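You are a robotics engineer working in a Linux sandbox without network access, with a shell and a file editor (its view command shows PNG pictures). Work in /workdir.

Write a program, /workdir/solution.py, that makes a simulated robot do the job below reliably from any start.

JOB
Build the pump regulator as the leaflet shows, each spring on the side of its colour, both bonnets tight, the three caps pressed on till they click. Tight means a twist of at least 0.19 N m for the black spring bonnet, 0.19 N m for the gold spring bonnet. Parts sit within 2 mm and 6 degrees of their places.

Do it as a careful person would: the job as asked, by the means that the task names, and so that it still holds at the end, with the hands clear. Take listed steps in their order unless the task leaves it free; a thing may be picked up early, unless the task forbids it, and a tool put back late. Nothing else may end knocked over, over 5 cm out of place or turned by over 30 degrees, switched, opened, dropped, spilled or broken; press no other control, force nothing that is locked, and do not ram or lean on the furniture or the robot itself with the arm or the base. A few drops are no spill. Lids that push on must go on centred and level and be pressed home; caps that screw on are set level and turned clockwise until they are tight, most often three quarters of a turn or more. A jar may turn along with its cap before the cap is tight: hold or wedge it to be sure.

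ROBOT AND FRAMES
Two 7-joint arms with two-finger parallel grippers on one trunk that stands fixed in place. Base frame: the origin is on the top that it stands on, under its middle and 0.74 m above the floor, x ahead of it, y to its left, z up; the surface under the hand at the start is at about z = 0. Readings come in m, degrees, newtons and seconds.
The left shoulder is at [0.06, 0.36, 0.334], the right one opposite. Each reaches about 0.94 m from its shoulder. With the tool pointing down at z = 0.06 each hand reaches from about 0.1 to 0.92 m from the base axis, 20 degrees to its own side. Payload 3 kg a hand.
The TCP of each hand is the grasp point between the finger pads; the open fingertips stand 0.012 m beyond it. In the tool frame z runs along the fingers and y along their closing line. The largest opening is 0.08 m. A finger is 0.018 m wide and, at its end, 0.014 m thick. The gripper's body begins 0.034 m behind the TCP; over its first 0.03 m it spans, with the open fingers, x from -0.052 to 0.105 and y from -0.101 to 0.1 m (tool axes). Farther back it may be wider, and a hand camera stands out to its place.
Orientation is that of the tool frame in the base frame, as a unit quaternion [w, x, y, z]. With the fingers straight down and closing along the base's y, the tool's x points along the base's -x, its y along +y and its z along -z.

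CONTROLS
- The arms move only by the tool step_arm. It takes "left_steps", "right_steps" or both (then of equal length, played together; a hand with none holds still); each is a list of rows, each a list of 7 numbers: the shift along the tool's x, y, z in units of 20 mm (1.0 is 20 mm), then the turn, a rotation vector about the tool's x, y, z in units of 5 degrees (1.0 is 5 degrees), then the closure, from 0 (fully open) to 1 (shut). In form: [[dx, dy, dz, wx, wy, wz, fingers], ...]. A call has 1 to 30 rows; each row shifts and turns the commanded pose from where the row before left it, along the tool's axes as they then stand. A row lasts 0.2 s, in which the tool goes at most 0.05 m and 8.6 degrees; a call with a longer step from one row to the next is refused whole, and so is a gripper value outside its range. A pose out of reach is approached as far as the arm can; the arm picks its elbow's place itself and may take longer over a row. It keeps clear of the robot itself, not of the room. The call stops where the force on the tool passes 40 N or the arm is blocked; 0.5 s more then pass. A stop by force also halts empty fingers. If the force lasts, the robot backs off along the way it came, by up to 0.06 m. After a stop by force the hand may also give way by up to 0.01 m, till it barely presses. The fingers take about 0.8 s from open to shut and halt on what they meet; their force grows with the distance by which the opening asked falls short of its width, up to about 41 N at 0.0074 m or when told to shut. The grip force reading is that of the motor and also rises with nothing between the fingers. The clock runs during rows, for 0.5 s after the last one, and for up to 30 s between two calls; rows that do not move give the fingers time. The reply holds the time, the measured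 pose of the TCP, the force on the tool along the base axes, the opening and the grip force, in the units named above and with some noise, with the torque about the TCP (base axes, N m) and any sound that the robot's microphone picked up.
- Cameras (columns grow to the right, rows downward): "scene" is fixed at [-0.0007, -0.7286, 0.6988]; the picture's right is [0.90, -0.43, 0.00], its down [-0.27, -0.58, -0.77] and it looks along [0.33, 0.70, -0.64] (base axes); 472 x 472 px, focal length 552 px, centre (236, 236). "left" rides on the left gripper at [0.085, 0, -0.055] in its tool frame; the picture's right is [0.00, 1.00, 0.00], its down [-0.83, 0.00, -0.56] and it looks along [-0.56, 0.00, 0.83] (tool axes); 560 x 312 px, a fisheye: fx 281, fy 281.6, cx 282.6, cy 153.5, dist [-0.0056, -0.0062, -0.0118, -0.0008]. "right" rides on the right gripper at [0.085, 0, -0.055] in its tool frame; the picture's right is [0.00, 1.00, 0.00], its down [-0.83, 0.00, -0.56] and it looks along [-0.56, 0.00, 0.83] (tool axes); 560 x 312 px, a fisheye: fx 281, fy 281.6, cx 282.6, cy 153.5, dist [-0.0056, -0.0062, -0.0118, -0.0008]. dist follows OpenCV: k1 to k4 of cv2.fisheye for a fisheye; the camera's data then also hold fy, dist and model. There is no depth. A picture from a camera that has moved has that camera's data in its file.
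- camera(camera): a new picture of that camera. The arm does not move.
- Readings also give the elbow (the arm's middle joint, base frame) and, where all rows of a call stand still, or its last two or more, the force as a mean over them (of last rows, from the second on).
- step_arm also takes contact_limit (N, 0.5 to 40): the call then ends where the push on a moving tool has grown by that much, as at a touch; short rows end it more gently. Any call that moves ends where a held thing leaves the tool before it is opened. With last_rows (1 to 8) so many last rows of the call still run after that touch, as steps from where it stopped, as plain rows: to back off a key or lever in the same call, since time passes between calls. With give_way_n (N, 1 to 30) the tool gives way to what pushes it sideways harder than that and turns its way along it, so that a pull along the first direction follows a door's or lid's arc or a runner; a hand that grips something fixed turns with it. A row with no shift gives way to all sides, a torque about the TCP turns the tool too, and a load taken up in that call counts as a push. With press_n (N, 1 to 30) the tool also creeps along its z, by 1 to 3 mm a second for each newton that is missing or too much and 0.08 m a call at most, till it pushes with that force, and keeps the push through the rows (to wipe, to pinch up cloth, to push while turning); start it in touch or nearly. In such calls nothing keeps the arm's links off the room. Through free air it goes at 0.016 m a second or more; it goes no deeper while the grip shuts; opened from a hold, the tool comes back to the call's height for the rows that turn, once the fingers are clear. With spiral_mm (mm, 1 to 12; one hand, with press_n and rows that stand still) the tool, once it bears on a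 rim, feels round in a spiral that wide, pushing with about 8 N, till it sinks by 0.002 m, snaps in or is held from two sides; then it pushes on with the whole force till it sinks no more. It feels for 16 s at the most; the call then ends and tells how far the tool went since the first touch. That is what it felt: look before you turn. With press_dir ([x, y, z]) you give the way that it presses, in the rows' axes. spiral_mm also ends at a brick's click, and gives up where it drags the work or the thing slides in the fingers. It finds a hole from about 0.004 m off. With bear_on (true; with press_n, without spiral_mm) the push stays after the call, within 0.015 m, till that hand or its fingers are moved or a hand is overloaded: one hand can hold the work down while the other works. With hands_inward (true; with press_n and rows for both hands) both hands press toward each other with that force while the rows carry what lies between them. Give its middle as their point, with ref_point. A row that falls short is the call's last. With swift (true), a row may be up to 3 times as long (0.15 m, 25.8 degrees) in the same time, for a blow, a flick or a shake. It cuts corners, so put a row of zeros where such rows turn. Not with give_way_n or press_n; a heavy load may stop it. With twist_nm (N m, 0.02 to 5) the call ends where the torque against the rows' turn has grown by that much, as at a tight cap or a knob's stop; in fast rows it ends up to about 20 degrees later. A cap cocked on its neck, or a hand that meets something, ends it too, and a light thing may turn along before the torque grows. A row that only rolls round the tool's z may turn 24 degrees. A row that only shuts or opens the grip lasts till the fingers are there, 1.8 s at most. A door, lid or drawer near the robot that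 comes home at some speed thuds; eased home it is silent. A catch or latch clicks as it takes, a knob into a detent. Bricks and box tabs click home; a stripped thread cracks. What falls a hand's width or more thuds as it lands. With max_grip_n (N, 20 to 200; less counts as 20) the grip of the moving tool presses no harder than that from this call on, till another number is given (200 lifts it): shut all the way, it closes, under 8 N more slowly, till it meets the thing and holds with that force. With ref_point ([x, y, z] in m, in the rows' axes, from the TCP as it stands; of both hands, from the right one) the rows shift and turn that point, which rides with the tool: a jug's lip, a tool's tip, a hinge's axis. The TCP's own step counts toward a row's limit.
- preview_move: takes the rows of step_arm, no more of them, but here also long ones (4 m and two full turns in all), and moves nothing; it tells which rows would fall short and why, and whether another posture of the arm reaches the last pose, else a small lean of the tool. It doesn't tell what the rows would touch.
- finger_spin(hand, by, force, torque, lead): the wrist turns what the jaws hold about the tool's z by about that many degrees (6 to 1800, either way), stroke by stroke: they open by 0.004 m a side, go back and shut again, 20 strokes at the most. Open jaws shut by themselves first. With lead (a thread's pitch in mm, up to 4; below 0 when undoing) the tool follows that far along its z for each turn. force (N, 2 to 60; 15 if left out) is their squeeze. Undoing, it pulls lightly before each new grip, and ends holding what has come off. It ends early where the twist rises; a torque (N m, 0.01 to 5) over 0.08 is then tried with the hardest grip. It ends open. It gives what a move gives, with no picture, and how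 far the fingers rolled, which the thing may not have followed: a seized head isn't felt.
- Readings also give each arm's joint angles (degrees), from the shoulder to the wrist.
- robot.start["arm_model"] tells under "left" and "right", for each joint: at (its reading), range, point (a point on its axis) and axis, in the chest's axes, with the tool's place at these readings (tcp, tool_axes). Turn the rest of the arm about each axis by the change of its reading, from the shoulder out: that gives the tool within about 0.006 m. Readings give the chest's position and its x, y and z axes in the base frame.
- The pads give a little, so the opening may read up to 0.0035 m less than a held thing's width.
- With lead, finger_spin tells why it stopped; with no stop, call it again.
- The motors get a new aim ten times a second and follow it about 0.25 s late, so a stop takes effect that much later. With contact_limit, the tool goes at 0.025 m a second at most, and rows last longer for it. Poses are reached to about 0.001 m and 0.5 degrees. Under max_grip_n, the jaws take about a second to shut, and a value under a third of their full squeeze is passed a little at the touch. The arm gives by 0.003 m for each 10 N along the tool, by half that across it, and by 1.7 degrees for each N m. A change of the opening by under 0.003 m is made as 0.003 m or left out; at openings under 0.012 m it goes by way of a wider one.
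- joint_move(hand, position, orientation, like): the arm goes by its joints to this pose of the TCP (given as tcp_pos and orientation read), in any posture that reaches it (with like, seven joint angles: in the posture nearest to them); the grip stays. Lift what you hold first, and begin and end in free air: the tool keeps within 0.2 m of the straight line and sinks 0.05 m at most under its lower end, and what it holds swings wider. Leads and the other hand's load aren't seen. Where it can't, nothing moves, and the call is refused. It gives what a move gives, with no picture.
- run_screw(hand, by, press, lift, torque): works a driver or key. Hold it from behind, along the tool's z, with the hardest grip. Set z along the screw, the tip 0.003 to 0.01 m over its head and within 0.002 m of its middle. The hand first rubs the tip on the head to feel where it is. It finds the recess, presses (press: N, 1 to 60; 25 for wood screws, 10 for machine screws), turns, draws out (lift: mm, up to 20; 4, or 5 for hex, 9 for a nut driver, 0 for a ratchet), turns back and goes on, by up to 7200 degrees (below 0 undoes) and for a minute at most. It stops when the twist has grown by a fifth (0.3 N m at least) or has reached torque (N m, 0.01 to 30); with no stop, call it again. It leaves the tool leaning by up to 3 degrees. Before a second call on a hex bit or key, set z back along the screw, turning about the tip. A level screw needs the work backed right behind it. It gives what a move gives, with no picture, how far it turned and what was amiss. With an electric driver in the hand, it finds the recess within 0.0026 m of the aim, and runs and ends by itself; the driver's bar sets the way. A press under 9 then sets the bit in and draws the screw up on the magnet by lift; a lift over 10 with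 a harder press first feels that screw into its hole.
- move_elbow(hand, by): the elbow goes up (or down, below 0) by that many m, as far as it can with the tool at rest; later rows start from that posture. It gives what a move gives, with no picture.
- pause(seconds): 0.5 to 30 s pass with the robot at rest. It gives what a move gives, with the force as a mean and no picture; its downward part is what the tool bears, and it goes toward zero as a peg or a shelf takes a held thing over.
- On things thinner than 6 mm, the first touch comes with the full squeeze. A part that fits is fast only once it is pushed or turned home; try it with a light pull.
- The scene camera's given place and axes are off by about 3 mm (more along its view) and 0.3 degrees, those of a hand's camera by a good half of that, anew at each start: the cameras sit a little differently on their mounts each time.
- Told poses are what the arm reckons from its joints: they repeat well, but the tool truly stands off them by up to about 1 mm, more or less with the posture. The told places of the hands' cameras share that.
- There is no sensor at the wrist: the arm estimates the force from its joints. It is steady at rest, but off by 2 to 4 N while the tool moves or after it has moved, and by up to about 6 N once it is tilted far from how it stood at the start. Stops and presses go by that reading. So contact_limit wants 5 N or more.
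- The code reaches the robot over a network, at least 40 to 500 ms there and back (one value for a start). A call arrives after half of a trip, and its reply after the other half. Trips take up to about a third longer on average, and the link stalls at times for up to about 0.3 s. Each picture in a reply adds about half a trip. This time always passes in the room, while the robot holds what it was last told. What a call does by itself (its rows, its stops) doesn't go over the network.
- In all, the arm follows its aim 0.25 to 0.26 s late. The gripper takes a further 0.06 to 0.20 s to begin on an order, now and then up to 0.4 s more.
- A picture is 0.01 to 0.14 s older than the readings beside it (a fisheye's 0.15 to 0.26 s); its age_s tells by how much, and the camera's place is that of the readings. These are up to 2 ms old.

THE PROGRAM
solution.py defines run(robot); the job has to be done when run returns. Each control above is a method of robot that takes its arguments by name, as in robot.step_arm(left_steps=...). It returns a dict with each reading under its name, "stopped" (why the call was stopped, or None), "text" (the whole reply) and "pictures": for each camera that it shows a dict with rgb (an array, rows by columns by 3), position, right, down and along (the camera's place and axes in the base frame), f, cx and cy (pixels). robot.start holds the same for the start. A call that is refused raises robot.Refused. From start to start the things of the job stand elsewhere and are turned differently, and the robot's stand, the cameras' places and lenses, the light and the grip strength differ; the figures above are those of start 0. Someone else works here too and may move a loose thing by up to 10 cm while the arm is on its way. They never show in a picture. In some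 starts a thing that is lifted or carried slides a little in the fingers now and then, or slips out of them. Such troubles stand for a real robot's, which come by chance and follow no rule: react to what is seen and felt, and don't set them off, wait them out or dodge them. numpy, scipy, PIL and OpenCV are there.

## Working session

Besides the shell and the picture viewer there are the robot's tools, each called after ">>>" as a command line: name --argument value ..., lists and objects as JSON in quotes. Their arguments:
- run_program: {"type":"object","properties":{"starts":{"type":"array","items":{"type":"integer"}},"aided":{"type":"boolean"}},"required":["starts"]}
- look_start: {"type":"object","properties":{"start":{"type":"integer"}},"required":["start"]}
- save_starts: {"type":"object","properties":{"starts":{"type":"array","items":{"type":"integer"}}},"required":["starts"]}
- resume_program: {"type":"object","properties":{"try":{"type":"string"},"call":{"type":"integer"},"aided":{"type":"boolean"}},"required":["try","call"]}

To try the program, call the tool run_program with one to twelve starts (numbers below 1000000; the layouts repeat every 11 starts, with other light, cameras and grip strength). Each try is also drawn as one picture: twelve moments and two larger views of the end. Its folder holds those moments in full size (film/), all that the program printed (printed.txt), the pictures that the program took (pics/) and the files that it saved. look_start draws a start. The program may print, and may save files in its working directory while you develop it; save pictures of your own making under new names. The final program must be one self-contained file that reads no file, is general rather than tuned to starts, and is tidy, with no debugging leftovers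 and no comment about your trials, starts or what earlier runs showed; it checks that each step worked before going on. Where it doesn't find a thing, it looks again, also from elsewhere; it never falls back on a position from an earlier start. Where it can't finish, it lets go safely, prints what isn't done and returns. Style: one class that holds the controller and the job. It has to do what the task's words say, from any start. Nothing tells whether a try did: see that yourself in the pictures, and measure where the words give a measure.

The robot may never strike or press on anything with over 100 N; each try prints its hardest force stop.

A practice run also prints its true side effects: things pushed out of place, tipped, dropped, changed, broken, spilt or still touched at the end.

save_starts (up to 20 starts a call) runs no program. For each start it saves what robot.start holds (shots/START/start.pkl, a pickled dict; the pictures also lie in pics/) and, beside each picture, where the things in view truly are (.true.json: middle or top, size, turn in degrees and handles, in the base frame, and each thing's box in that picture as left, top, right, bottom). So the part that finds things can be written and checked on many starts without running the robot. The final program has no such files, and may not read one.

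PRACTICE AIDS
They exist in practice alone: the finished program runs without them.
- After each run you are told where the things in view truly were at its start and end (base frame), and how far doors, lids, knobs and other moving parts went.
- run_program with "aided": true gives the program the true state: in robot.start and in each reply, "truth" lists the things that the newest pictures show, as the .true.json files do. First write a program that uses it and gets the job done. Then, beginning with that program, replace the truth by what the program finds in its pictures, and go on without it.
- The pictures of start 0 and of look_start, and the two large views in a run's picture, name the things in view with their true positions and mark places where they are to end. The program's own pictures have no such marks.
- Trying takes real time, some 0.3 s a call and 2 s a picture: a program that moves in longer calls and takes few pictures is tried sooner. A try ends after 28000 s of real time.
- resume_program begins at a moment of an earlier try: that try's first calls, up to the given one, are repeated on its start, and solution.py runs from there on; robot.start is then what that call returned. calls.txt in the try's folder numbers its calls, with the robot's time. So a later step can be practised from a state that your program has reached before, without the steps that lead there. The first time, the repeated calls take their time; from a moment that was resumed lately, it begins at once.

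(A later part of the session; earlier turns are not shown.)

```bash
cd /workdir; sed -n 215,272p src/10_core.py; cat src/20_see.py
```

```text
        """Points on the underside of the wrist and forearm, for rows of joint angles."""
        tcp, tool, points, axes = self.forward(hand, joints)
        elbow, wrist, pin = points[:, 3], points[:, 5], axes[:, 5]
        centres = [tcp - 0.207 * tool[:, :, 2], wrist + 0.06 * pin, wrist - 0.06 * pin]
        centres += [wrist + share * (elbow - wrist) for share in (0.25, 0.5, 0.75)]
        ball = np.vstack([self.circle(-UP * np.sin(dip), UP, np.cos(dip), 14) for dip in (0, 0.5, 0.9, 1.3)])
        return np.concatenate([centre[:, None] + 0.062 * ball for centre in centres], 1)

    def depth_in(self, heights, points):
        """By how much each set of points has to rise to be clear of a height map."""
        return (self.at_points(heights, points) - points[..., 2]).max(-1)

    def clearance(self, maps, points):
        """The widest of the margins that each set of points keeps."""
        return np.max([np.where(self.depth_in(heights, points) < 0, margin, 0)
                       for margin, heights in zip(MARGINS, maps)], 0)

    # ---------------------------------------------------------------- motion

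    def pose(self, hand):
        w, x, y, z = self.now[hand + '_orientation']
        return np.array(self.now[hand + '_tcp_pos']), Rotation.from_quat([x, y, z, w]).as_matrix()

    def opening(self, hand):
        return self.now[hand + '_grip_width']

    def force(self, hand):
        return np.array(self.now[hand + '_contact_force'])

    def rows(self, hand, poses, step, turn=8.0):
        """Rows that lead from the present pose through the given ones."""
        place, axes = self.pose(hand)
        rows = []
        for goal, goal_axes in poses:
            spin = Rotation.from_matrix(axes.T @ goal_axes).as_rotvec()
            count = max(1, int(np.ceil(max(np.linalg.norm(goal - place) / step,
                                           np.degrees(np.linalg.norm(spin)) / turn))))
            for k in range(count):
                tool = axes @ Rotation.from_rotvec(spin * k / count).as_matrix()
                shift = tool.T @ (goal - place) / count / 0.02
                rows.append([*shift.tolist(), *(np.degrees(spin) / count / 5).tolist(), self.closure[hand]])
            place, axes = goal, goal_axes
        return rows

    def still(self, hand, count=1):
        return [[0.0] * 6 + [self.closure[hand]]] * count

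    def note(self, reply):
        """Takes in the readings of a call; raises Upset if the held part has left the fingers."""
        self.now = reply
        log('   heard', reply['heard']) if reply.get('heard') else None
        self.clicked |= any(sound in str(reply.get('heard')) for sound in ('snap', 'click'))
        if self.held and self.opening(self.active) < 0.003:
            log('LOST', self.held['kind'], self.pose(self.active)[0], reply['stopped'])
            self.held = None
            self.doubts.append(self.pose(self.active)[0])
            raise Upset('the part has slipped out')


    # ---------------------------------------------------------------- pictures

    def look(self, hand):
        self.note(self.robot.pause(seconds=0.5))
        reply = self.robot.camera(camera=hand)
        keep(self, hand, reply)
        return self.view(hand, reply['pictures'][hand])

    @staticmethod
    def lens_map(picture):
        """For each pixel of a view, where it lies in the fisheye picture."""
        lens = np.array([[picture['f'], 0, picture['cx']], [0, picture['fy'], picture['cy']], [0, 0, 1]])
        ideal = np.array([[VIEW_FOCUS, 0, VIEW_SIZE[0] / 2], [0, VIEW_FOCUS, VIEW_SIZE[1] / 2], [0, 0, 1]])
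        return cv2.fisheye.initUndistortRectifyMap(lens, np.array(picture['dist'], float), np.eye(3), ideal,
                                                   tuple(VIEW_SIZE.tolist()), cv2.CV_32FC1)

    def view(self, hand, picture):
        """A picture made ready for use: straightened, balanced and sorted by colour."""
        camera = self.cameras[hand]
        if 'lens' not in camera:
            camera['lens'] = self.lens_map(picture)
        rgb = cv2.remap(np.asarray(picture['rgb'], np.uint8), *camera['lens'], cv2.INTER_CUBIC)
        framed = cv2.remap(np.ones(picture['rgb'].shape[:2], np.uint8), *camera['lens'], cv2.INTER_NEAREST)
        at, tool = self.pose(hand)
        axes = Rotation.from_matrix(np.array([picture[key] for key in ('right', 'down', 'along')]).T).as_matrix()
        view = dict(hand=hand, at=at, tool=tool, place=(picture['position'] - at) @ tool, axes=tool.T @ axes)
        fingers = [at + piece @ tool.T for piece in self.finger_pieces(self.opening(hand))]
        view['clear'] = (cv2.erode(framed, np.ones((7, 7), np.uint8)) > 0) & ~self.cover(view, fingers, 3)
        view['robot'] = self.cover(view, self.own_pieces() + self.link_pieces(hand), 5)
        if 'bench' not in camera:
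            area = self.cover(view, [self.block(ORIGIN, (100, 440), (-500, 550), (0,))]) & view['clear']
            camera['bench'] = np.median(rgb[area] / (rgb[area].mean(1, keepdims=True) + 1), 0).astype(np.float32)
        shares = self.colour_shares(rgb / camera['bench'])
        return dict(view, rgb=rgb, shares={name: (255 * share).astype(np.uint8) for name, share in shares.items()})

    @classmethod
    def colour_shares(cls, rgb):
        """For each colour and for the bare bench, how much of each pixel shows it."""
        red, green, blue = cv2.split(cv2.GaussianBlur(rgb, (0, 0), 0.8))
        tint = 3 * np.dstack([red - green, green - blue]) / (red + green + blue + 12)[..., None]
        nearest = (tint @ cls.unit(np.array([COLOURS[name] for name in FAINTEST], np.float32)).T).argmax(2)
        strength = cv2.magnitude(tint[..., 0], tint[..., 1])
        share = np.clip(strength / np.array(list(FAINTEST.values()), np.float32)[nearest] - 0.5, 0, 1)
        shares = {name: share * (nearest == k) for k, name in enumerate(FAINTEST)}
        shares['blue'] = shares['grey'] * np.clip((strength - 0.41) / 0.18, 0, 1)
        shares['grey'] = shares['grey'] - shares['blue']
        return {**shares, 'bench': 1 - share}

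    @staticmethod
    def finger_pieces(opening):
        half = opening / MM / 2
        sections = [[(9, half, half + 14, 12), (10, half - 1, half + 16, -10)],
                    [(10, half + 2, half + 16, -8), (11, half + 10, half + 34, -34)]]
        return [np.array([(x, sign * y, z) for width, inner, outer, z in section for x in (-width, width)
                          for y in (inner, outer)]) * MM for section in sections for sign in (1, -1)]

    def link_pieces(self, looking):
        """Convex pieces round the links of both arms and round the other hand."""
        ball = np.vstack([self.circle(UP * np.sin(rise), UP, np.cos(rise), 8) for rise in (-1.1, -0.4, 0.4, 1.1)])
        pieces = []
        for hand in SIDE:
            tcp, _, points, _ = self.forward(hand, np.radians([self.now[hand + '_joint angles']]))
            links = [(points[0, 1], points[0, 3], 0.085)]
            if hand != looking:
                links += [(points[0, 3], points[0, 5], 0.08), (points[0, 5], tcp[0], 0.12)]
            pieces += [np.vstack([start + radius * ball, end + radius * ball]) for start, end, radius in links]
        return pieces

    def seen_from(self, view, points):
        """Points in the frame of a view's camera, its mounting error taken out."""
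        camera = self.cameras[view['hand']]
        local = ((points - view['at']) @ view['tool'] - camera['offset']) @ camera['turn']
        return (local - view['place']) @ view['axes']

    @staticmethod
    def flatten(local):
        return VIEW_FOCUS * local[..., :2] / np.maximum(local[..., 2:], 0.005) + VIEW_SIZE / 2

    def project(self, view, points):
        return self.flatten(self.seen_from(view, points))

    def outline(self, view, piece):
        """The convex outline of a piece in a view, cut off just before the camera."""
        local = self.seen_from(view, piece)
        front, back = local[local[:, 2] > 0.01], local[local[:, 2] <= 0.01]
        if len(back):
            share = (front[:, None, 2:] - 0.01) / (front[:, None, 2:] - back[:, 2:])
            front = np.vstack([front, (front[:, None] + share * (back - front[:, None])).reshape(-1, 3)])
        return cv2.convexHull(self.flatten(front).astype(np.float32))[:, 0] if len(front) > 2 else None

    def cover(self, view, pieces, margin=0):
        """The pixels that some pieces cover."""
        mask = np.zeros(VIEW_SIZE[::-1], np.uint8)
        for outline in (self.outline(view, piece) for piece in pieces):
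            if outline is not None:
                cv2.fillPoly(mask, [np.round(outline).astype(np.int32)], 1)
        return cv2.dilate(mask, cv2.getStructuringElement(cv2.MORPH_ELLIPSE, (2 * margin + 1,) * 2)) > 0

    @staticmethod
    def sample(image, pixels):
        pixels = pixels.astype(np.float32)
        return cv2.remap(image, pixels[..., 0], pixels[..., 1], cv2.INTER_LINEAR).astype(np.float32)

    # ---------------------------------------------------------------- fitting edges

    def rim_points(self, view, pieces, spacing=3.0):
        """Points along the joint outline of convex pieces, and its outward normals in the view."""
        outlines, points, normals = [self.outline(view, piece) for piece in pieces], [], []
        for piece, own in zip(pieces, outlines):
            if self.seen_from(view, piece)[:, 2].min() < 0.015:
                continue
            flat = self.project(view, piece).astype(np.float32)
            order = cv2.convexHull(flat, returnPoints=False)[:, 0]
            order = np.append(order, order[0])
            sides = np.diff(flat[order], axis=0)
            along = np.append(0, np.cumsum(np.linalg.norm(sides, axis=1)))
            stations = np.arange(spacing / 2, along[-1], max(spacing, along[-1] / 120))
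            side = np.searchsorted(along, stations) - 1
            spots = np.stack([np.interp(stations, along, values) for values in piece[order].T], 1)
            outward = self.unit(sides[side, ::-1] * [1, -1])
            beyond = self.project(view, spots) + 1.5 * outward
            bare = [all(other is own or other is None or cv2.pointPolygonTest(other, tuple(pixel), False) < 0
                        for other in outlines) for pixel in beyond]
            points.append(spots[bare])
            normals.append(outward[bare])
        return np.vstack([np.zeros((0, 3))] + points), np.vstack([np.zeros((0, 2))] + normals)

    def edge_response(self, view, pixels, normals, colour, offsets):
        """How much each offset along the normals looks like the edge of a thing of that colour."""
        line = pixels[:, None] + offsets[:, None] * normals[:, None]
        along = np.array([-1.5, 0, 1.5])[:, None, None, None] * (normals[:, ::-1] * [1, -1])[:, None]
        inner, outer = (sum(self.sample(view['rgb'], line + shift + step * normals[:, None]) for shift in along)
                        / self.cameras[view['hand']]['bench'] for step in (-1, 1))
        change = (inner - outer) / (inner.mean((1, 2), keepdims=True) + 40)
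        bright = change.mean(2)
        if colour in ('light', 'dark'):
            response = np.maximum(bright if colour == 'light' else -bright, 0)
        else:
            tint = -np.diff(change, axis=2)
            toward = tint @ self.unit(np.array(COLOURS[colour]))
            inside = self.sample(view['shares'][colour], line - 2 * normals[:, None]) / 255
            outside = self.sample(view['shares']['bench'], line + 3 * normals[:, None]).max(1, keepdims=True) / 255
            response = 2 * np.maximum(toward, 0) + (0.7 - 0.55 * outside) * np.abs(bright) * (colour == 'grey')
            response *= 0.2 + 0.8 * inside
        return response / (response.max(1, keepdims=True) + 0.06)

    def align(self, views, shapes, moves, hidden=()):
        """Fits shapes (pieces, colour) to the edges in views.

        moves(view) lists the widest motion that is tried in each direction, as a shift and a turn about the origin.
        Returns how much of each motion it took, and how much of the outline was found."""
        offsets, slopes, responses = np.arange(-24, 24.1, 0.25), [], []
        for view in views:
            usable = (view['clear'] & ~self.cover(view, hidden, 2)).astype(np.float32)
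            motion = np.array(moves(view))
            for pieces, colour in shapes:
                points, normals = self.rim_points(view, pieces)
                pixels = self.project(view, points)
                seen = self.sample(usable, pixels[None])[0] > 0.5 if len(points) else []
                if np.any(seen):
                    points, normals, pixels = points[seen], normals[seen], pixels[seen]
                    nudged = points + 0.01 * (motion[:, None, :3] + np.cross(motion[:, None, 3:], points))
                    slope = 100 * ((self.project(view, nudged) - pixels) * normals).sum(2)
                    slopes.append(np.vstack([slope, np.full(len(points), 0.8)]))
                    near = np.abs(offsets) < np.linalg.norm(slope, axis=0).max() + 3
                    responses.append(np.zeros((len(points), len(offsets)), np.float32))
                    responses[-1][:, near] = self.edge_response(view, pixels, normals, colour, offsets[near])
        if sum(len(response) for response in responses) < 12:
            return np.zeros(len(motion)), 0.0
        amounts, found = self.best_fit(np.hstack(slopes), np.vstack(responses), offsets)
        return amounts[:-1], found

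    @staticmethod
    def best_fit(slopes, responses, offsets):
        """The amounts of motion that carry most outline points onto edges: a wide search, then least squares."""
        def score(tries, blur):
            index = np.clip(np.round((tries @ slopes - offsets[0]) * 4).astype(int), 0, len(offsets) - 1)
            return cv2.GaussianBlur(responses, (0, 1), blur)[np.arange(len(responses)), index].mean(-1)

        dice, best = np.random.default_rng(0), np.zeros(len(slopes))
        for width, blur in ((1.0, 5.0), (0.5, 3.0), (0.25, 2.0), (0.12, 1.0)):
            tries = np.clip(best + width * dice.uniform(-1, 1, (800, len(best))), -1, 1)
            tries[0] = best
            best = tries[np.argmax(score(tries, blur) - 0.01 * (tries ** 2).sum(1))]
        for window in np.linspace(1.5, 0.9, 14):
            pull = responses ** 3 * np.exp(-0.5 * ((offsets - (best @ slopes)[:, None]) / window) ** 2)
            trust = pull.sum(1) + 1e-9
            weighted = slopes * trust / trust.max()
            best = np.linalg.solve(weighted @ slopes.T + 0.15 * np.eye(len(best)), weighted @ (pull @ offsets / trust))
        return best, float(score(best, 0.5))

    @staticmethod
    def shifts(size, *directions):
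        return [np.append(size * np.asarray(direction), (0, 0, 0)) for direction in directions]

    @staticmethod
    def turns(degrees, pivot, *axes):
        return [np.radians(degrees) * np.append(np.cross(pivot, axis), axis) for axis in axes]

    def fit(self, views, shapes, pivot, moves, hidden=()):
        """Aligns shapes that move as one; returns the pivot's shift, the turn and how much outline was found."""
        amounts, found = self.align(views, shapes, lambda view: moves, hidden)
        shift, spin = np.split(amounts @ moves, 2)
        return shift + np.cross(spin, pivot), Rotation.from_rotvec(spin).as_matrix(), found
```

```bash
cd /workdir; cat src/30_find.py
```

```text
    # ---------------------------------------------------------------- finding the fixtures

    @staticmethod
    def grid(xs, ys, cell):
        x, y = np.meshgrid(np.arange(*xs, cell), np.arange(*ys, cell), indexing='ij')
        return np.dstack([x, y, np.zeros_like(x)])

    def plan(self, views, images, points):
        """The mean of what the views' images show at a grid of points; near views count more."""
        total, weights = 0.0, 0.4
        for view, image in zip(views, images):
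            local = self.seen_from(view, points)
            pixels = self.flatten(local)
            weight = np.minimum(0.35 / np.linalg.norm(local, axis=-1), 1.3) ** 2
            weight *= self.sample((image != 0).astype(np.float32), pixels)
            total, weights = total + weight * self.sample(image, pixels), weights + weight
        return total / weights

    def evidence(self, view, colour, hidden=()):
        """An image that is 1 where a colour shows, -1 on the bare bench and 0 where neither can be told."""
        shares = view['shares']
        shown = shares[colour] * ~(view['robot'] | self.cover(view, hidden, 2))
        return (shown.astype(np.float32) - shares['bench']) * view['clear'] / 255

    def find_block(self, views, colour, height, x, y, area, yaws, hidden=()):
        """The place where a level rectangle (its spans in mm) of a colour stands out best from the bench."""
        points = self.grid(*area, 0.004)
        plan = self.plan(views, [self.evidence(view, colour, hidden) for view in views], points + height * UP)
        size = (int(np.hypot(np.abs(x).max(), np.abs(y).max()) / 4) + 5) * 0.004
        pattern, best = self.grid((-size, size + MM), (-size, size + MM), 0.004) / MM, (0.0, None)
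        for yaw in yaws:
            a, b = pattern @ self.heading(yaw), pattern @ self.heading(yaw + 90)
            outside = np.max([x[0] - a, a - x[1], y[0] - b, b - y[1]], 0)
            kernel = np.clip(-outside / 2, -1, 1) * (outside < 14)
            scores = cv2.filter2D(plan, -1, kernel / np.abs(kernel).sum(), borderType=cv2.BORDER_CONSTANT)
            if scores.max() > best[0]:
                best = scores.max(), dict(centre=points.reshape(-1, 3)[scores.argmax()], yaw=float(yaw))
        log('block', colour, best)
        return best[1] if best[0] > 0.25 else None

    def fit_place(self, views, place, shapes, reach, turn, hidden=()):
        """Moves a place on the bench till the shapes that stand there meet the views' edges."""
        for share in (1.0, 0.4):
            moves = self.shifts(reach * share, (1, 0, 0), (0, 1, 0)) + self.turns(turn * share, place['centre'], UP)
            shift, spin, found = self.fit(views, shapes(place), place['centre'], moves, hidden)
            place.update(centre=place['centre'] + shift, yaw=place['yaw'] + self.bearing(spin[:, 0]))
        return found

    def slab(self, place, length, width, corner, heights):
        """A block with rounded upright edges, all in mm."""
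        return np.vstack([self.circle(centre, UP, corner * MM, 12) for centre in self.block(
            place, (corner - length / 2, length / 2 - corner), (corner - width / 2, width / 2 - corner), heights)])

    def body_shapes(self, body):
        return [([self.slab(body, 88, 220, 3, (0, 10))], 'blue'), ([self.slab(body, 56, 156, 8, (68,))], 'grey')]

    def carrier_shapes(self, carrier):
        return [([self.slab(carrier, 150, 40, 4, (0, 18))], 'grey')]

    def leaflet_piece(self, leaflet):
        return np.vstack([self.block(leaflet, (0, 193), (-210, 210), (0,)),
                          self.block(leaflet, (186, 193), (-210, 210), (265,))])

    def find_body(self, views):
        """Finds the regulator's body and, by its labels, which is its red side."""
        body = self.find_block(views, 'blue', 0.01, (-44, 44), (-110, 110), ((0.1, 0.6), (-0.5, 0.5)), range(-90, 90, 3))
        if body:
            self.fit_place(views, body, self.body_shapes, 0.007, 3)
            self.body = max((body, dict(body, yaw=body['yaw'] + 180)), key=lambda turned: self.label_match(views, turned))

    def find_fixtures(self, views):
        """Finds the leaflet and the two carriers."""
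        self.carriers = []
        self.leaflet = self.find_block(views, 'grey', 0.0, (0, 200), (-210, 210), ((0.3, 0.8), (-0.55, 0.65)),
                                       range(-30, 31, 2), self.fixed_pieces())
        if self.leaflet:
            log('leaflet', self.fit_place(views, self.leaflet, lambda place: [([self.leaflet_piece(place)], 'grey')], 0.012, 2))
        for _ in range(2):
            carrier = self.find_block(views, 'grey', 0.016, (-75, 75), (-20, 20), ((0.0, 0.62), (-0.56, 0.62)),
                                      range(-180, 0, 4), self.scenery())
            if carrier:
                log('carrier', self.fit_place(views, carrier, self.carrier_shapes, 0.006, 4, self.scenery()))
                self.carriers.append(carrier)

    def bore_shapes(self):
        """The sharp edges on top of the empty body."""
        discs = [(0, 68, 6.7, 'dark'), (1, 77, 6.3, 'dark'), (-1, 77, 7.8, 'dark'),
                 (1, 78, 12.8, 'light'), (-1, 78, 12.8, 'light')]
        return [([self.circle(self.port(side) + z * MM * UP, UP, radius * MM, 48)], shade)
                for side, z, radius, shade in discs] + self.body_shapes(self.body)[1:]

    def label_match(self, views, body):
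        """How much red and green shows where a heading of the body puts its two labels."""
        return sum(float(view['shares'][colour][self.cover(view, [self.block(body, (-28, 28), span, (30, 60))])].sum())
                   for view in views for colour, span in (('red', (20, 75)), ('green', (-75, -20))))

    def calibrate(self, hand, views):
        """Fits the place of the body and the mounting error of a hand's camera to views from all round."""
        camera = self.cameras[hand]
        for size, turn in ((0.005, 0.3), (0.003, 0.6), (0.0015, 0.4), (0.001, 0.4)):
            body = self.shifts(size, (1, 0, 0), (0, 1, 0)) + self.turns(turn, self.body['centre'], UP)
            amounts, found = self.align(views, self.bore_shapes(), lambda view: (
                body + self.shifts(-size, *view['tool'].T) + self.turns(-turn, view['at'], *view['tool'].T)))
            self.body = dict(centre=self.body['centre'] + size * np.append(amounts[:2], 0),
                             yaw=self.body['yaw'] + turn * amounts[2])
            camera.update(offset=camera['offset'] + size * amounts[3:6],
                          turn=Rotation.from_rotvec(np.radians(turn) * amounts[6:]).as_matrix() @ camera['turn'])
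        log('calibrated', hand, self.body, camera['offset'], np.degrees(Rotation.from_matrix(camera['turn']).as_rotvec()), found)
        if found > 0.55:
            camera['body'] = self.body

    def find_bench(self, views):
        """Marks the cells of the height map that lie on the bench top."""
        points = self.grid(*BENCH, 0.004)
        plan = self.plan(views, [(view['shares']['bench'] / np.float32(127) - 1) * view['clear'] for view in views], points)
        bare = cv2.morphologyEx((plan > 0.2).astype(np.uint8), cv2.MORPH_OPEN, np.ones((5, 5), np.uint8))
        _, labels, sizes, _ = cv2.connectedComponentsWithStats(bare)
        top = points[labels == 1 + sizes[1:, cv2.CC_STAT_AREA].argmax()]
        self.bench = cv2.erode(self.height_map([top + UP]), np.ones((7, 7), np.uint8)) > 0

    def scenery(self):
        """Convex pieces of the body, the carriers and the leaflet."""
        return self.fixed_pieces() + ([self.leaflet_piece(self.leaflet)] if self.leaflet else [])

    # ---------------------------------------------------------------- finding the parts

    def posed(self, kind, spot, stance):
        """A part that rests with its middle over a spot: upright (90), inverted (-90) or lying, top toward a heading."""
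        rings = np.array(PARTS[kind]['rings']) * MM
        if stance in ('upright', 'inverted'):
            axis = UP if stance == 'upright' else -UP
        else:
            centre = np.average(rings[:, :2].mean(1), weights=np.diff(rings[:, :2])[:, 0] * rings[:, 2] ** 2)
            rises = np.radians(np.arange(-25, 25.1, 0.5))[:, None, None]
            heights = (rings[:, 2:] * np.cos(rises) - (rings[:, :2] - centre) * np.sin(rises)).max((1, 2))
            rise = rises.ravel()[heights.argmin()]
            axis = self.heading(stance) * np.cos(rise) + UP * np.sin(rise)
        thing = dict(kind=kind, foot=spot - axis * self.length(kind) / 2, axis=axis)
        thing['foot'][2] += spot[2] - np.vstack(self.hulls(thing))[:, 2].min()
        return thing

    def match(self, thing, views, images, reach):
        """Slides a part over the bench to where its outline holds the most evidence, and notes how well it fits."""
        steps = self.grid((-reach, reach + 1e-6), (-reach, reach + 1e-6), max(0.5 * MM, reach / 14))
        pieces, sums, area = self.hulls(thing, 16), np.zeros((*steps.shape[:2], 2)), 1.0
        for view, image in zip(views, images):
            local = self.seen_from(view, self.middle(thing) + steps)
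            pixels = self.flatten(local)
            centre = pixels[len(steps) // 2, len(steps) // 2]
            if local[..., 2].min() < 0.04 or np.any(np.abs(centre - VIEW_SIZE / 2) > VIEW_SIZE / 2 + 20):
                continue
            flat = [cv2.convexHull(self.project(view, piece).astype(np.float32))[:, 0] for piece in pieces]
            corner, far = np.floor(np.vstack(flat).min(0)) - 1, np.ceil(np.vstack(flat).max(0)) + 2
            mask = np.zeros((3 * (far - corner)).astype(int)[::-1], np.float32)
            for outline in flat:
                cv2.fillConvexPoly(mask, np.round(3 * (outline - corner) + 1).astype(np.int32), 1)
            mask = cv2.resize(mask, None, fx=1 / 3, fy=1 / 3, interpolation=cv2.INTER_AREA)
            span = np.ceil(np.abs(pixels - centre).max((0, 1))) + 1
            patch = self.sample(image, self.grid(*np.stack([corner - span, far + span], 1), 1).transpose(1, 0, 2))
            held, told = (cv2.matchTemplate(layer, mask, cv2.TM_CCORR) for layer in (patch, np.abs(patch)))
            held = (held + cv2.dilate(held, np.ones((3, 3), np.uint8))) / 2
            sums += self.sample(np.dstack([held, told]), pixels - centre + span)
            area += mask.sum()
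        best = np.unravel_index(sums[..., 0].argmax(), steps.shape[:2])
        score, told = sums[best]
        return dict(thing, foot=thing['foot'] + steps[best], score=score - 0.08 * (area - told),
                    fit=score / (told + 20), seen=told / area)

    def poses_near(self, kind, spot, views, images):
        """The best place near a spot for each of the ways in which a part can rest."""
        def attempt(stance, place, reach):
            return self.match(self.posed(kind, place * [1, 1, 0] + spot * UP, stance), views, images, reach)

        def best(things):
            return max(things, key=lambda thing: thing['score'])

        rings, length = PARTS[kind]['rings'], self.length(kind)
        stances = ['upright'] + ['inverted'] * (len(rings) > 1 and length < 0.03)
        poses = [attempt(stance, spot, 0.012) for stance in stances]
        rough = best(attempt(heading, spot, 0.008 + length / 3) for heading in range(0, 360 if len(rings) > 1 else 180, 20))
        for flip in (0, 180)[:len(rings)]:
            lying = best(attempt(self.bearing(rough['axis']) + flip + turn, self.middle(rough), 0.008) for turn in (-8, 0, 8))
            poses.append(best(attempt(self.bearing(lying['axis']) + turn, self.middle(lying), 0.004) for turn in (-4, 0, 4)))
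        return poses

    def colour_evidence(self, views, colour, known):
        """Evidence for a colour in each view, without what the scenery and the known parts account for."""
        hidden = [piece for thing in known for piece in self.hulls(thing)]
        if colour == 'grey':
            hidden += self.scenery()
        else:
            hidden += [self.leaflet_piece(self.leaflet)] if self.leaflet else []
            hidden += [self.block(self.body, (-28, 28), (-78, 78), (36, 60))] * (colour in ('red', 'green'))
        return [self.evidence(view, colour, hidden) for view in views]

    def refine(self, thing, views, reach=0.003, hidden=()):
        """A part moved over the bench, and turned if it lies, till its outline meets the edges in the views."""
        middle, colour = self.middle(thing), PARTS[thing['kind']]['colour']
        moves = self.shifts(reach, (1, 0, 0), (0, 1, 0))
        if self.stance(thing) == 'lying':
            moves += self.turns(6, middle, UP)
        shift, spin, found = self.fit(views, [(self.hulls(thing, 48), colour)], middle, moves, hidden)
        return dict(thing, foot=middle + shift + spin @ (thing['foot'] - middle), axis=spin @ thing['axis'], edges=found)

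    def spools_in_carriers(self, views, kinds, area):
        """The spools that stand in the carriers' holes."""
        holes = [hole for carrier in self.carriers for hole in self.block(carrier, (-50, 0, 50), (0,), (6,))
                 if all(low < value < high for value, (low, high) in zip(hole, area))]
        found = []
        for kind in ('pressure spool', 'flow spool'):
            taken = [thing['foot'] for thing in self.things + found]
            tries = [self.refine(dict(kind=kind, foot=hole, axis=UP, sunk=12), views, 0.0015) for hole in holes
                     if kind in kinds and all(np.linalg.norm(hole - foot) > 0.01 for foot in taken)]
            log('   holes', kind, [round(t['edges'], 2) for t in tries])
            best = max(tries, key=lambda thing: thing['edges'], default=None)
            if best and best['edges'] > 0.42:
                found.append(best)
        return found

    def detect(self, views, kinds, area=BENCH):
        """Looks in an area for parts of the listed kinds, apart from those already known."""
        points = self.grid(*area, MAP_CELL)
        points[..., 2] = self.at_points(self.height_map(self.fixed_pieces()), points)
        free = self.at_points(self.bench & (self.own < 0.04), points)
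        found = self.spools_in_carriers(views, kinds, area)
        wanted = list(kinds)
        for thing in found:
            wanted.remove(thing['kind'])
        for colour in ('yellow', 'red', 'green', 'brass', 'grey'):
            fresh, misses = free.copy(), 0
            while misses < 4 and any(PARTS[kind]['colour'] == colour for kind in wanted):
                images = self.colour_evidence(views, colour, self.things + found)
                plan = cv2.GaussianBlur(self.plan(views, images, points + 0.008 * UP), (0, 0), 2.0) * fresh
                if plan.max() < 0.2:
                    break
                spot = points.reshape(-1, 3)[plan.argmax()]
                tries = [thing for kind in PARTS if PARTS[kind]['colour'] == colour
                         for thing in self.poses_near(kind, spot, views, images)]
                most = max(thing['score'] for thing in tries)
                near = sorted(views, key=lambda view: np.linalg.norm(self.seen_from(view, spot)))[:12]
                tries = [self.refine(thing, near) for thing in tries if thing['score'] >= most - 0.25 * abs(most)]
                thing = max(tries, key=lambda thing: thing['score'] / abs(most) + 1.5 * thing['edges'] + 0.1 * (thing['kind'] in wanted))
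                log('   blob', colour, spot, round(plan.max(), 2), [(t['kind'], self.stance(t), int(t['score']), round(t['fit'], 2), round(t['seen'], 2), round(t['edges'], 2)) for t in sorted(tries, key=lambda t: -t['score'])[:4]])
                if thing['kind'] in wanted and thing['fit'] > 0.6 and thing['seen'] > 0.25:
                    wanted.remove(thing['kind'])
                    found.append(thing)
                else:
                    misses += 1
                    fresh &= np.linalg.norm((points - spot)[..., :2], axis=2) > 0.015
        return found
```

```bash
cd /workdir; cat src/40_job.py
```

```text
    # ---------------------------------------------------------------- keeping track of the parts

    def loose(self):
        return [thing for thing in self.things if not thing.get('fitted')]

    def missing(self):
        """The kinds of the parts whose place is not known."""
        kinds = [step[0] for step in STEPS]
        for thing in self.things + [self.held] * bool(self.held):
            kinds.remove(thing['kind'])
        return kinds

    def forget(self, thing):
        self.things = [other for other in self.things if other is not thing]

    def clear_arms(self):
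        for hand in sorted(SIDE, key=lambda hand: -abs(self.pose(hand)[0][1])):
            places = self.pose(hand)[0] * [1, 1, 0], np.array(READY[:3]) * [1, SIDE[hand], 0]
            self.play(hand, self.rows(hand, [(place + READY[2] * UP, self.frame(0.0)) for place in places], 0.045))
            self.swing(hand, *PARKED)

    def views_from(self, hand, stations):
        """Takes a picture at each station (x, y, z, yaw) that the hand gets to."""
        self.use(hand)
        self.closure[hand] = 0.0
        views = []
        for *place, yaw in stations:
            if self.reachable(hand, self.route(hand, np.array(place), self.frame(yaw))):
                self.travel(hand, np.array(place), self.frame(yaw))
                views.append(self.look(hand))
        return views

    def survey(self, shift=0.0):
        """Looks over the whole bench with both hands, and finds the fixtures and all loose parts anew."""
        views = {hand: self.views_from(hand, [(x - shift, side * (y + shift), z, side * (yaw - 400 * shift))
                                              for x, y, z, yaw in SURVEY]) for hand, side in SIDE.items()}
        if not self.body:
            self.find_body(sum(views.values(), []))
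        if not self.body:
            return
        for hand in reversed(SIDE):
            if 'body' not in self.cameras[hand]:
                close = self.views_from(hand, [(*self.port(side)[:2], z, SIDE[hand] * yaw) for side, z, yaw in CLOSE_UPS])
                self.calibrate(hand, views[hand][2::3] + close)
                views[hand] += close
        views = sum(views.values(), [])
        self.things = [thing for thing in self.things if thing.get('fitted')]
        self.find_fixtures(views)
        self.find_bench(views)
        self.things += self.detect(views, self.missing())
        tell(self, *self.things)

    def look_round(self, spot):
        """Looks at a spot from three sides, and finds anew the loose parts that are in doubt there."""
        log('look round', spot)
        views = []
        for middle in (0, 120, 240):
            options = [(abs(turn) / 15 + tilt / -10 + 60 * (z - 0.14), spot * [1, 1, 0] + z * UP
                        - short * self.heading(middle + turn), (middle + turn, tilt, 0), 0.08)
                       for turn in (0, 20, -20, 40, -40) for tilt in (0, -15) for z in (0.14, 0.17, 0.21)
                       for short in (0.03, 0.08)]
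            found = self.choose(options, self.relief(), hover=0.0)
            if found:
                hand, point, axes, _ = found
                self.closure[hand] = 0.0
                self.travel(hand, point, axes)
                views.append(self.look(hand))
        if views:
            self.review(views)
            self.things += self.detect(views, self.missing(), [(c - 0.2, c + 0.2) for c in spot[:2]])
            tell(self, *self.things)

    def review(self, views):
        """Checks the loose parts against fresh views: trims the places of near ones and forgets those that are gone."""
        for thing in self.loose():
            others = [other for other in self.things if other is not thing]
            away = min(np.linalg.norm(self.seen_from(view, self.middle(thing))) for view in views)
            if away < 0.4 and not thing.get('sunk'):
                seen = self.match(thing, views, self.colour_evidence(views, PARTS[thing['kind']]['colour'], others), 0.006)
                if seen['seen'] > 0.4:
                    log('      review', thing['kind'], round(away, 2), 'fit', round(seen['fit'], 2), 'seen', round(seen['seen'], 2), np.round((seen['foot'] - thing['foot']) * 1000, 1)) if seen['fit'] < 0.7 else None
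                    if seen['fit'] < (0.35 if away < 0.25 else -0.2):
                        self.forget(thing)
                        self.doubts.append(self.middle(thing))
        for carrier in self.carriers:
            top = [self.block(carrier, (-70, 70), (-15, 15), (18,))]
            shown = np.concatenate([view['shares']['bench'][self.cover(view, top) & view['clear']] for view in views])
            if len(shown) > 500 and shown.mean() > 0.3 * 255:
                log('      carrier gone', carrier, shown.mean())
                self.stale = True

    def search(self, kind):
        """The loose parts of a kind; looks again, first near by and then all over, where something is amiss."""
        for attempt in range(5):
            while self.doubts and not self.stale:
                spot = self.doubts.pop()
                if self.missing():
                    self.look_round(spot)
            found = [thing for thing in self.loose() if thing['kind'] == kind]
            if found and not self.stale:
                return found
            if attempt == 3:
                break
            self.doubts, self.stale = [], False
            self.survey(0.02 * (attempt + 1))
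        raise Failed(f'the {kind} is not to be found')

    # ---------------------------------------------------------------- taking and setting down

    def reach(self, hand, place, axes):
        """Travels to a pose, and puts the elbow up there if it has drifted aside."""
        if not self.travel(hand, place, axes):
            self.retire(hand)
            raise Upset('the hand did not get there')
        if abs(self.now[hand + '_joint angles'][2]) > 25:
            self.note(self.robot.move_elbow(hand=hand, by=0.1))
            log('   elbow', self.now[hand + '_joint angles'], self.now['t'], self.pose(hand)[0] - place)

    def confirm(self, thing, views):
        """The part as close views show it; raises Upset if it is not as it was known."""
        self.review(views[-1:])
        if not self.doubts and not self.stale:
            seen = thing
            if not thing.get('sunk'):
                others = [other for other in self.things if other is not thing]
                seen = self.match(thing, views, self.colour_evidence(views, PARTS[thing['kind']]['colour'], others), 0.006)
                if seen['seen'] < 0.5:
                    seen = thing
            seen = self.refine(self.refine(seen, views), views, 0.001)
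            log('   confirm', thing['kind'], 'fit', round(seen.get('fit', 9), 2), 'seen', round(seen.get('seen', 9), 2), 'edges', round(seen['edges'], 2), np.round((self.middle(seen) - self.middle(thing)) * 1000, 1))
            tell(self, seen)
            if seen['edges'] > 0.33 and seen.get('fit', 1) > 0.6:
                return dict(foot=seen['foot'], axis=seen['axis'])
            self.forget(thing)
            self.doubts.append(self.middle(thing))
        raise Upset('something has been moved')

    def pick(self, thing, grasp):
        """Takes a loose part by a chosen grasp and lifts it."""
        hand, point, axes, opening = grasp
        self.closure[hand] = 1 - opening / 0.08
        self.reach(hand, point + 0.06 * UP, axes)
        ahead = point + 0.06 * UP - 0.04 * axes[:, 0] * [1, 1, 0]
        steep = -axes[2, 2] > 0.97 and self.depth_in(
            self.swollen(np.maximum(self.relief(), self.own), 0.006), ahead + self.hand_points(opening) @ axes.T) < 0
        views = []
        for height in (0.028, 0.0):
            if steep and not views:
                self.move(hand, ahead, axes)
                views.append(self.look(hand))
                self.move(hand, point + 0.06 * UP, axes)
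            else:
                views.append(self.look(hand))
            middle, axis = self.middle(thing), thing['axis']
            thing.update(self.confirm(thing, views))
            turn = self.wrap(self.bearing(thing['axis']) - self.bearing(axis)) * (self.stance(thing) == 'lying')
            if np.linalg.norm(self.middle(thing) - middle) > 0.003 or abs(turn) > 4:
                raise Upset('the part lies a little elsewhere')
            spin = Rotation.from_euler('z', turn, degrees=True).as_matrix()
            point, axes = self.middle(thing) + spin @ (point - middle), spin @ axes
            if self.move(hand, point + height * UP, axes, 0.01 if height else 0.005, contact_limit=8):
                state(self, hand, 'TOUCH')
                self.back_off(hand, thing)
            self.settle(hand, point + height * UP, axes) if height else None
        self.set_jaws(hand, 0.0)
        state(self, hand, 'shut')
        at, tool = self.pose(hand)
        widths = [2 * ring[2] * MM for ring in PARTS[thing['kind']]['rings']]
        if self.stance(thing) == 'upright':
            widths = [PARTS[thing['kind']]['width'] * MM]
        elif abs(thing['axis'] @ tool[:, 1]) > 0.7:
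            widths = [ring[1] * MM for ring in PARTS[thing['kind']]['rings']]
        if not any(-0.0037 < self.opening(hand) - width < 0.0012 for width in widths):
            self.set_jaws(hand, opening)
            self.back_off(hand, thing)
        self.take_in(hand, thing, views)
        self.move(hand, at + 0.06 * UP, tool, 0.01)
        self.lifted(hand)

    def lifted(self, hand):
        self.sits_fast(hand, self.look(hand))

    def back_off(self, hand, thing):
        """Gives up a grasp and has the part looked for again."""
        self.move(hand, self.pose(hand)[0] + 0.06 * UP, step=0.01)
        self.forget(thing)
        self.doubts.append(self.middle(thing))
        raise Upset('the grasp missed')

    def take_in(self, hand, thing, views):
        """Notes how a part that still rests in its place sits between the shut fingers."""
        at, tool = self.pose(hand)
        middle, axis = (self.middle(thing) - at) @ tool, thing['axis'] @ tool
        if abs(axis[1]) < 0.7 and abs(tool[2, 1]) < 0.05:
            middle, axis = middle * [1, 0, 1], self.unit(axis * [1, 0, 1])
        self.forget(thing)
        self.held = dict(kind=thing['kind'], foot=middle - axis * self.length(thing['kind']) / 2, axis=axis)
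        self.held['width'] = self.opening(hand)
        views = views + [self.look(hand)]
        if self.stance(thing) == 'upright' and -tool[2, 2] > 0.95:
            shift, _, found = self.fit(views, [(self.hulls(thing, 48), PARTS[thing['kind']]['colour'])], at,
                                       self.shifts(0.002, *np.eye(3)))
            log('   take in', np.round(self.held['foot'] * 1000, 1), np.round(shift @ tool * 1000, 1), 'edges', round(found, 2))
            if found > 0.4:
                self.held['foot'] = self.held['foot'] + shift @ tool * [1, 0, 0.6]

    def carried(self, hand):
        """The held part in the base frame."""
        at, tool = self.pose(hand)
        return dict(kind=self.held['kind'], foot=at + tool @ self.held['foot'], axis=tool @ self.held['axis'])

    def sits_fast(self, hand, view):
        """Tells whether the held part still sits in the fingers as it did, and notes by how much it has slid."""
        at, tool = self.pose(hand)
        thing = self.carried(hand)
        shapes = [(self.hulls(thing, 48), PARTS[thing['kind']]['colour'])]
        drop, _, plain = self.fit([view], shapes, at, self.shifts(0.008, UP) + self.shifts(0.0006, tool[:, 1]))
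        moves = self.shifts(0.008, UP) + self.shifts(0.0006, tool[:, 1]) + self.turns(20, at, tool[:, 1])
        shift, spin, found = self.fit([view], shapes, at, moves)
        turned = np.degrees(Rotation.from_matrix(spin).as_rotvec() @ tool[:, 1])
        log('   sits', thing['kind'], 'plain', round(plain, 2), np.round(drop * 1000, 1), 'free', round(found, 2), np.round(shift * 1000, 1), round(turned, 1), 'w', self.opening(hand), self.held['width'])
        tell(self, thing)
        if found > plain + 0.15 and abs(turned) > 7:
            self.held.update(foot=(shift + spin @ (thing['foot'] - at)) @ tool, axis=spin @ thing['axis'] @ tool)
            return False
        if abs(drop[2]) > 0.0012 and plain > 0.4:
            self.held['foot'] = self.held['foot'] + drop[2] * tool[2]
        return abs(self.opening(hand) - self.held['width']) < 0.002

    def set_down(self, hand):
        """Puts the held part on a free spot of the bench, upright if the hand allows it."""
        for _ in range(3):
            found = self.choose(self.resting_options(hand), self.relief(), (hand,), 0.035)
            if not found:
                raise Failed(f'there is no room to set the {self.held["kind"]} down')
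            _, point, axes, opening = found
            self.reach(hand, point + 0.035 * UP, axes)
            if self.sits_fast(hand, self.look(hand)):
                break
            self.held['width'] = self.opening(hand)
        self.move(hand, point + 0.008 * UP, axes, 0.005, contact_limit=6)
        if not self.now['stopped']:
            self.move(hand, point - 0.006 * UP, axes, 0.0015, contact_limit=5)
        state(self, hand, 'set down %.1f' % ((self.pose(hand)[0] - point)[2] * 1000))
        thing = self.carried(hand)
        stance = self.stance(thing) if self.stance(thing) != 'lying' else self.bearing(thing['axis'])
        spot = self.middle(thing) if self.stance(thing) == 'lying' else thing['foot']
        self.let_go(hand, opening, self.posed(thing['kind'], spot * [1, 1, 0], stance), 0.06)

    def let_go(self, hand, opening, thing, rise):
        self.held = None
        self.things.append(thing)
        self.set_jaws(hand, opening)
        self.move(hand, self.pose(hand)[0] + rise * UP, step=0.01)

    def grasp_for(self, things):
        """The part among some that is easiest to take, and the grasp; clears a neighbour away if none can be had."""
        def ease(thing):
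            return next(self.rank(self.grasp_options(thing), self.relief(thing)), (np.inf,))[0]

        for thing in sorted(things, key=ease) if len(things) > 1 else things:
            grasp = self.choose(self.grasp_options(thing), self.relief(thing))
            if grasp:
                return thing, grasp
        middle = self.middle(things[0])
        for other in sorted(self.loose(), key=lambda other: np.linalg.norm(self.middle(other) - middle))[1:4]:
            if np.linalg.norm(self.middle(other) - middle) < 0.13:
                grasp = self.choose(self.grasp_options(other), self.relief(other))
                if grasp:
                    self.pick(other, grasp)
                    self.set_down(grasp[0])
                    raise Upset('a neighbour was in the way')
        raise Failed(f'the {things[0]["kind"]} is out of reach')

    def fetch(self, kind):
        """Gets a part into a hand, top up and along the fingers; returns that hand."""
        for _ in range(5):
            thing, grasp = self.grasp_for(self.search(kind))
            self.pick(thing, grasp)
            if np.degrees(np.arccos(-self.held['axis'][2].clip(-1, 1))) < (3 if 'bonnet' in kind else 11.5):
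                return grasp[0]
            self.set_down(grasp[0])
        raise Failed(f'the {kind} could not be stood up')

    # ---------------------------------------------------------------- fitting the parts

    def present(self, hand, side, rim):
        """Holds the part upright over its port; returns the tool's pose at which the foot meets the rim."""
        tilts, askew = self.holding_tilt(90)
        tilt = tilts[askew.argmin()]
        options = [(abs(yaw) / 5, self.port(side) + (rim + 3) * MM * UP - self.frame(yaw, tilt) @ self.held['foot'],
                    (yaw, tilt, 0), self.opening(hand) + 0.012) for yaw in range(-180, 180, 20)]
        found = self.choose(options, self.relief(), (hand,), 0.02)
        if not found:
            self.set_down(hand)
            raise Upset('this hand cannot bring the part to its port')
        _, point, axes, _ = found
        self.reach(hand, point + 0.025 * UP, axes)
        view = self.look(hand)
        if not self.sits_fast(hand, view):
            self.held['width'] = self.opening(hand)
            self.set_down(hand)
            raise Upset('the part has slid in the fingers')
        hidden = [piece for thing in self.things + [self.carried(hand)] for piece in self.hulls(thing)]
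        shift, _, found = self.fit([view], self.bore_shapes(), point, self.shifts(0.002, (1, 0, 0), (0, 1, 0)), hidden)
        log('   body seen', np.round(shift * 1000, 2), round(found, 2))
        return self.port(side) + rim * MM * UP - axes @ self.held['foot'], axes

    def lower(self, hand, entry, axes, depth, enough, firm):
        """Lowers the held part past its rim, feeling for the opening; yields each time that it has gone in."""
        for x, y in ((0, 0), (0, 0), (1.2, 0), (-1.2, 0), (0, 1.2), (0, -1.2), (2.4, 0), (-2.4, 0)):
            place = entry + axes @ [x, y, 0] * MM * [1, 1, 0]
            self.move(hand, place + 0.004 * UP, axes, 0.005)
            self.settle(hand, place + 0.004 * UP, axes)
            self.move(hand, place - depth * UP, axes, 0.002, contact_limit=5)
            sunk = entry[2] - self.pose(hand)[0][2]
            state(self, hand, 'peck %s sunk %.1f of %.1f' % ((x, y), sunk * 1000, depth * 1000))
            if firm and sunk < enough:
                self.play(hand, self.still(hand, 2), press_n=9, spiral_mm=3, press_dir=(-axes[2]).tolist())
                sunk = entry[2] - self.pose(hand)[0][2]
                state(self, hand, 'spiral sunk %.1f' % (sunk * 1000))
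                log('   ', [l for l in self.now['text'].split('\n') if not l.startswith(('left', 'right', 'chest', 't:', 'truth'))][:4])
            if sunk > enough:
                yield
            self.move(hand, self.pose(hand)[0] * [1, 1, 0] + (entry[2] + 0.004) * UP, axes, 0.005)

    def press_home(self, hand):
        """Presses straight down, harder and harder, till a click is heard."""
        for push in (16, 23, 30):
            if not self.clicked:
                self.play(hand, self.still(hand, 8), press_n=push, press_dir=(-self.pose(hand)[1][2]).tolist())
                state(self, hand, 'press %d' % push)
        return self.clicked

    def twist_held(self, hand):
        """The twist that the bonnet between the fingers stands against being turned on."""
        self.set_jaws(hand, 0.0)
        self.play(hand, self.still(hand, 3))
        slack, most = self.now[hand + '_torque'][2], 0.0
        for _ in range(4):
            self.play(hand, [[0, 0, 0, 0, 0, 0.4, 1.0]] * 2 + self.still(hand, 3), twist_nm=0.45)
            most = max(most, self.now[hand + '_torque'][2] - slack)
            state(self, hand, 'twist')
            if most > TWIST_NEEDED:
                break
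        return most

    def screw_down(self, hand):
        """Runs the bonnet between the fingers down till it is tight."""
        self.held = None
        for _ in range(5):
            self.note(self.robot.finger_spin(hand=hand, by=720, force=30, torque=TWIST_ASKED, lead=1.5))
            state(self, hand, 'spin %s' % self.now.get('fingers rolled'))
            if self.now['stopped'] and self.twist_held(hand) > TWIST_NEEDED:
                return True
        return False

    def in_place(self, hand, thing):
        """Tells whether a fresh view shows a fitted part where it belongs."""
        if thing['kind'] == 'damping jet':
            self.move(hand, self.port(0) + 0.125 * UP + self.pose(hand)[1][:, 0] * -0.06 * [1, 1, 0], self.frame(self.angles(self.pose(hand)[1])[0]))
            view = self.look(hand)
            mouth = self.cover(view, [self.circle(self.port(0) + 0.068 * UP, UP, 0.0065)])
            log('   jet', view['shares']['brass'][mouth].mean() / 255)
            return view['shares']['brass'][mouth].mean() > 0.1 * 255
        view = self.look(hand)
        shown = dict(thing, sunk=max(0, (78 if thing['side'] else 68) - thing['foot'][2] / MM))
        shift, _, found = self.fit([view], [(self.hulls(shown, 48), PARTS[thing['kind']]['colour'])], thing['foot'],
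                                   self.shifts(0.004, UP) + self.shifts(0.001, view['tool'][:, 1]))
        log('   in place', thing['kind'], np.round(shift * 1000, 1), round(found, 2))
        tell(self, thing)
        return True

    def insert(self, hand, kind, side, rim, low, rest):
        """Fits the held part to its port and lets go of it."""
        entry, axes = self.present(hand, side, rim)
        way, width = (rim - low) * MM, self.opening(hand)
        enough = 0.0025 if kind == 'jet cap' else way - 0.008 if 'bonnet' in kind else 0.55 * way
        if 'spool' in kind:
            enough = way - 0.004
        self.clicked = False
        for _ in self.lower(hand, entry, axes, way + (0.003 if low == rest or 'bonnet' in kind else 0), enough,
                            rim < 90):
            if 'cap' not in kind or self.press_home(hand):
                break
        else:
            self.set_down(hand)
            raise Upset('the part did not go in')
        tight = 'bonnet' not in kind or self.screw_down(hand)
        thing = dict(kind=kind, foot=self.port(side) + rest * MM * UP, axis=UP, fitted=True, side=side)
        self.let_go(hand, width + 0.014, thing, 0.035)
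        if not tight:
            raise Failed(f'the {kind} does not get tight')
        if not self.in_place(hand, thing):
            self.forget(thing)
            self.doubts.append(self.port(side))
            raise Upset('the part is not in its place')

    def install(self, step):
        for _ in range(12):
            try:
                if self.held:
                    self.set_down(self.active)
                return self.insert(self.fetch(step[0]), *step)
            except Upset as upset:
                log('UPSET', upset)
        raise Failed(f'the {step[0]} could not be fitted')

    def run(self):
        steps = list(STEPS)
        try:
            self.clear_arms()
            self.survey()
            while steps:
                log('=====', steps[0], self.now['t'])
                self.install(steps[0])
                steps.pop(0)
        except (Failed, self.robot.Refused) as reason:
            print(f'Not done ({reason}): ' + ', '.join(step[0] for step in steps))
        self.withdraw()
        log('END', self.now['t'])

    def withdraw(self):
        """Sets down what is still held and takes the hand clear."""
        try:
            if self.held:
                self.set_down(self.active)
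        except (Failed, Upset, self.robot.Refused) as reason:
            print(f'Could not set the part down: {reason}')
        if self.active:
            self.retire(self.active, PARKED)


def run(robot):
    Assembler(robot).run()
```

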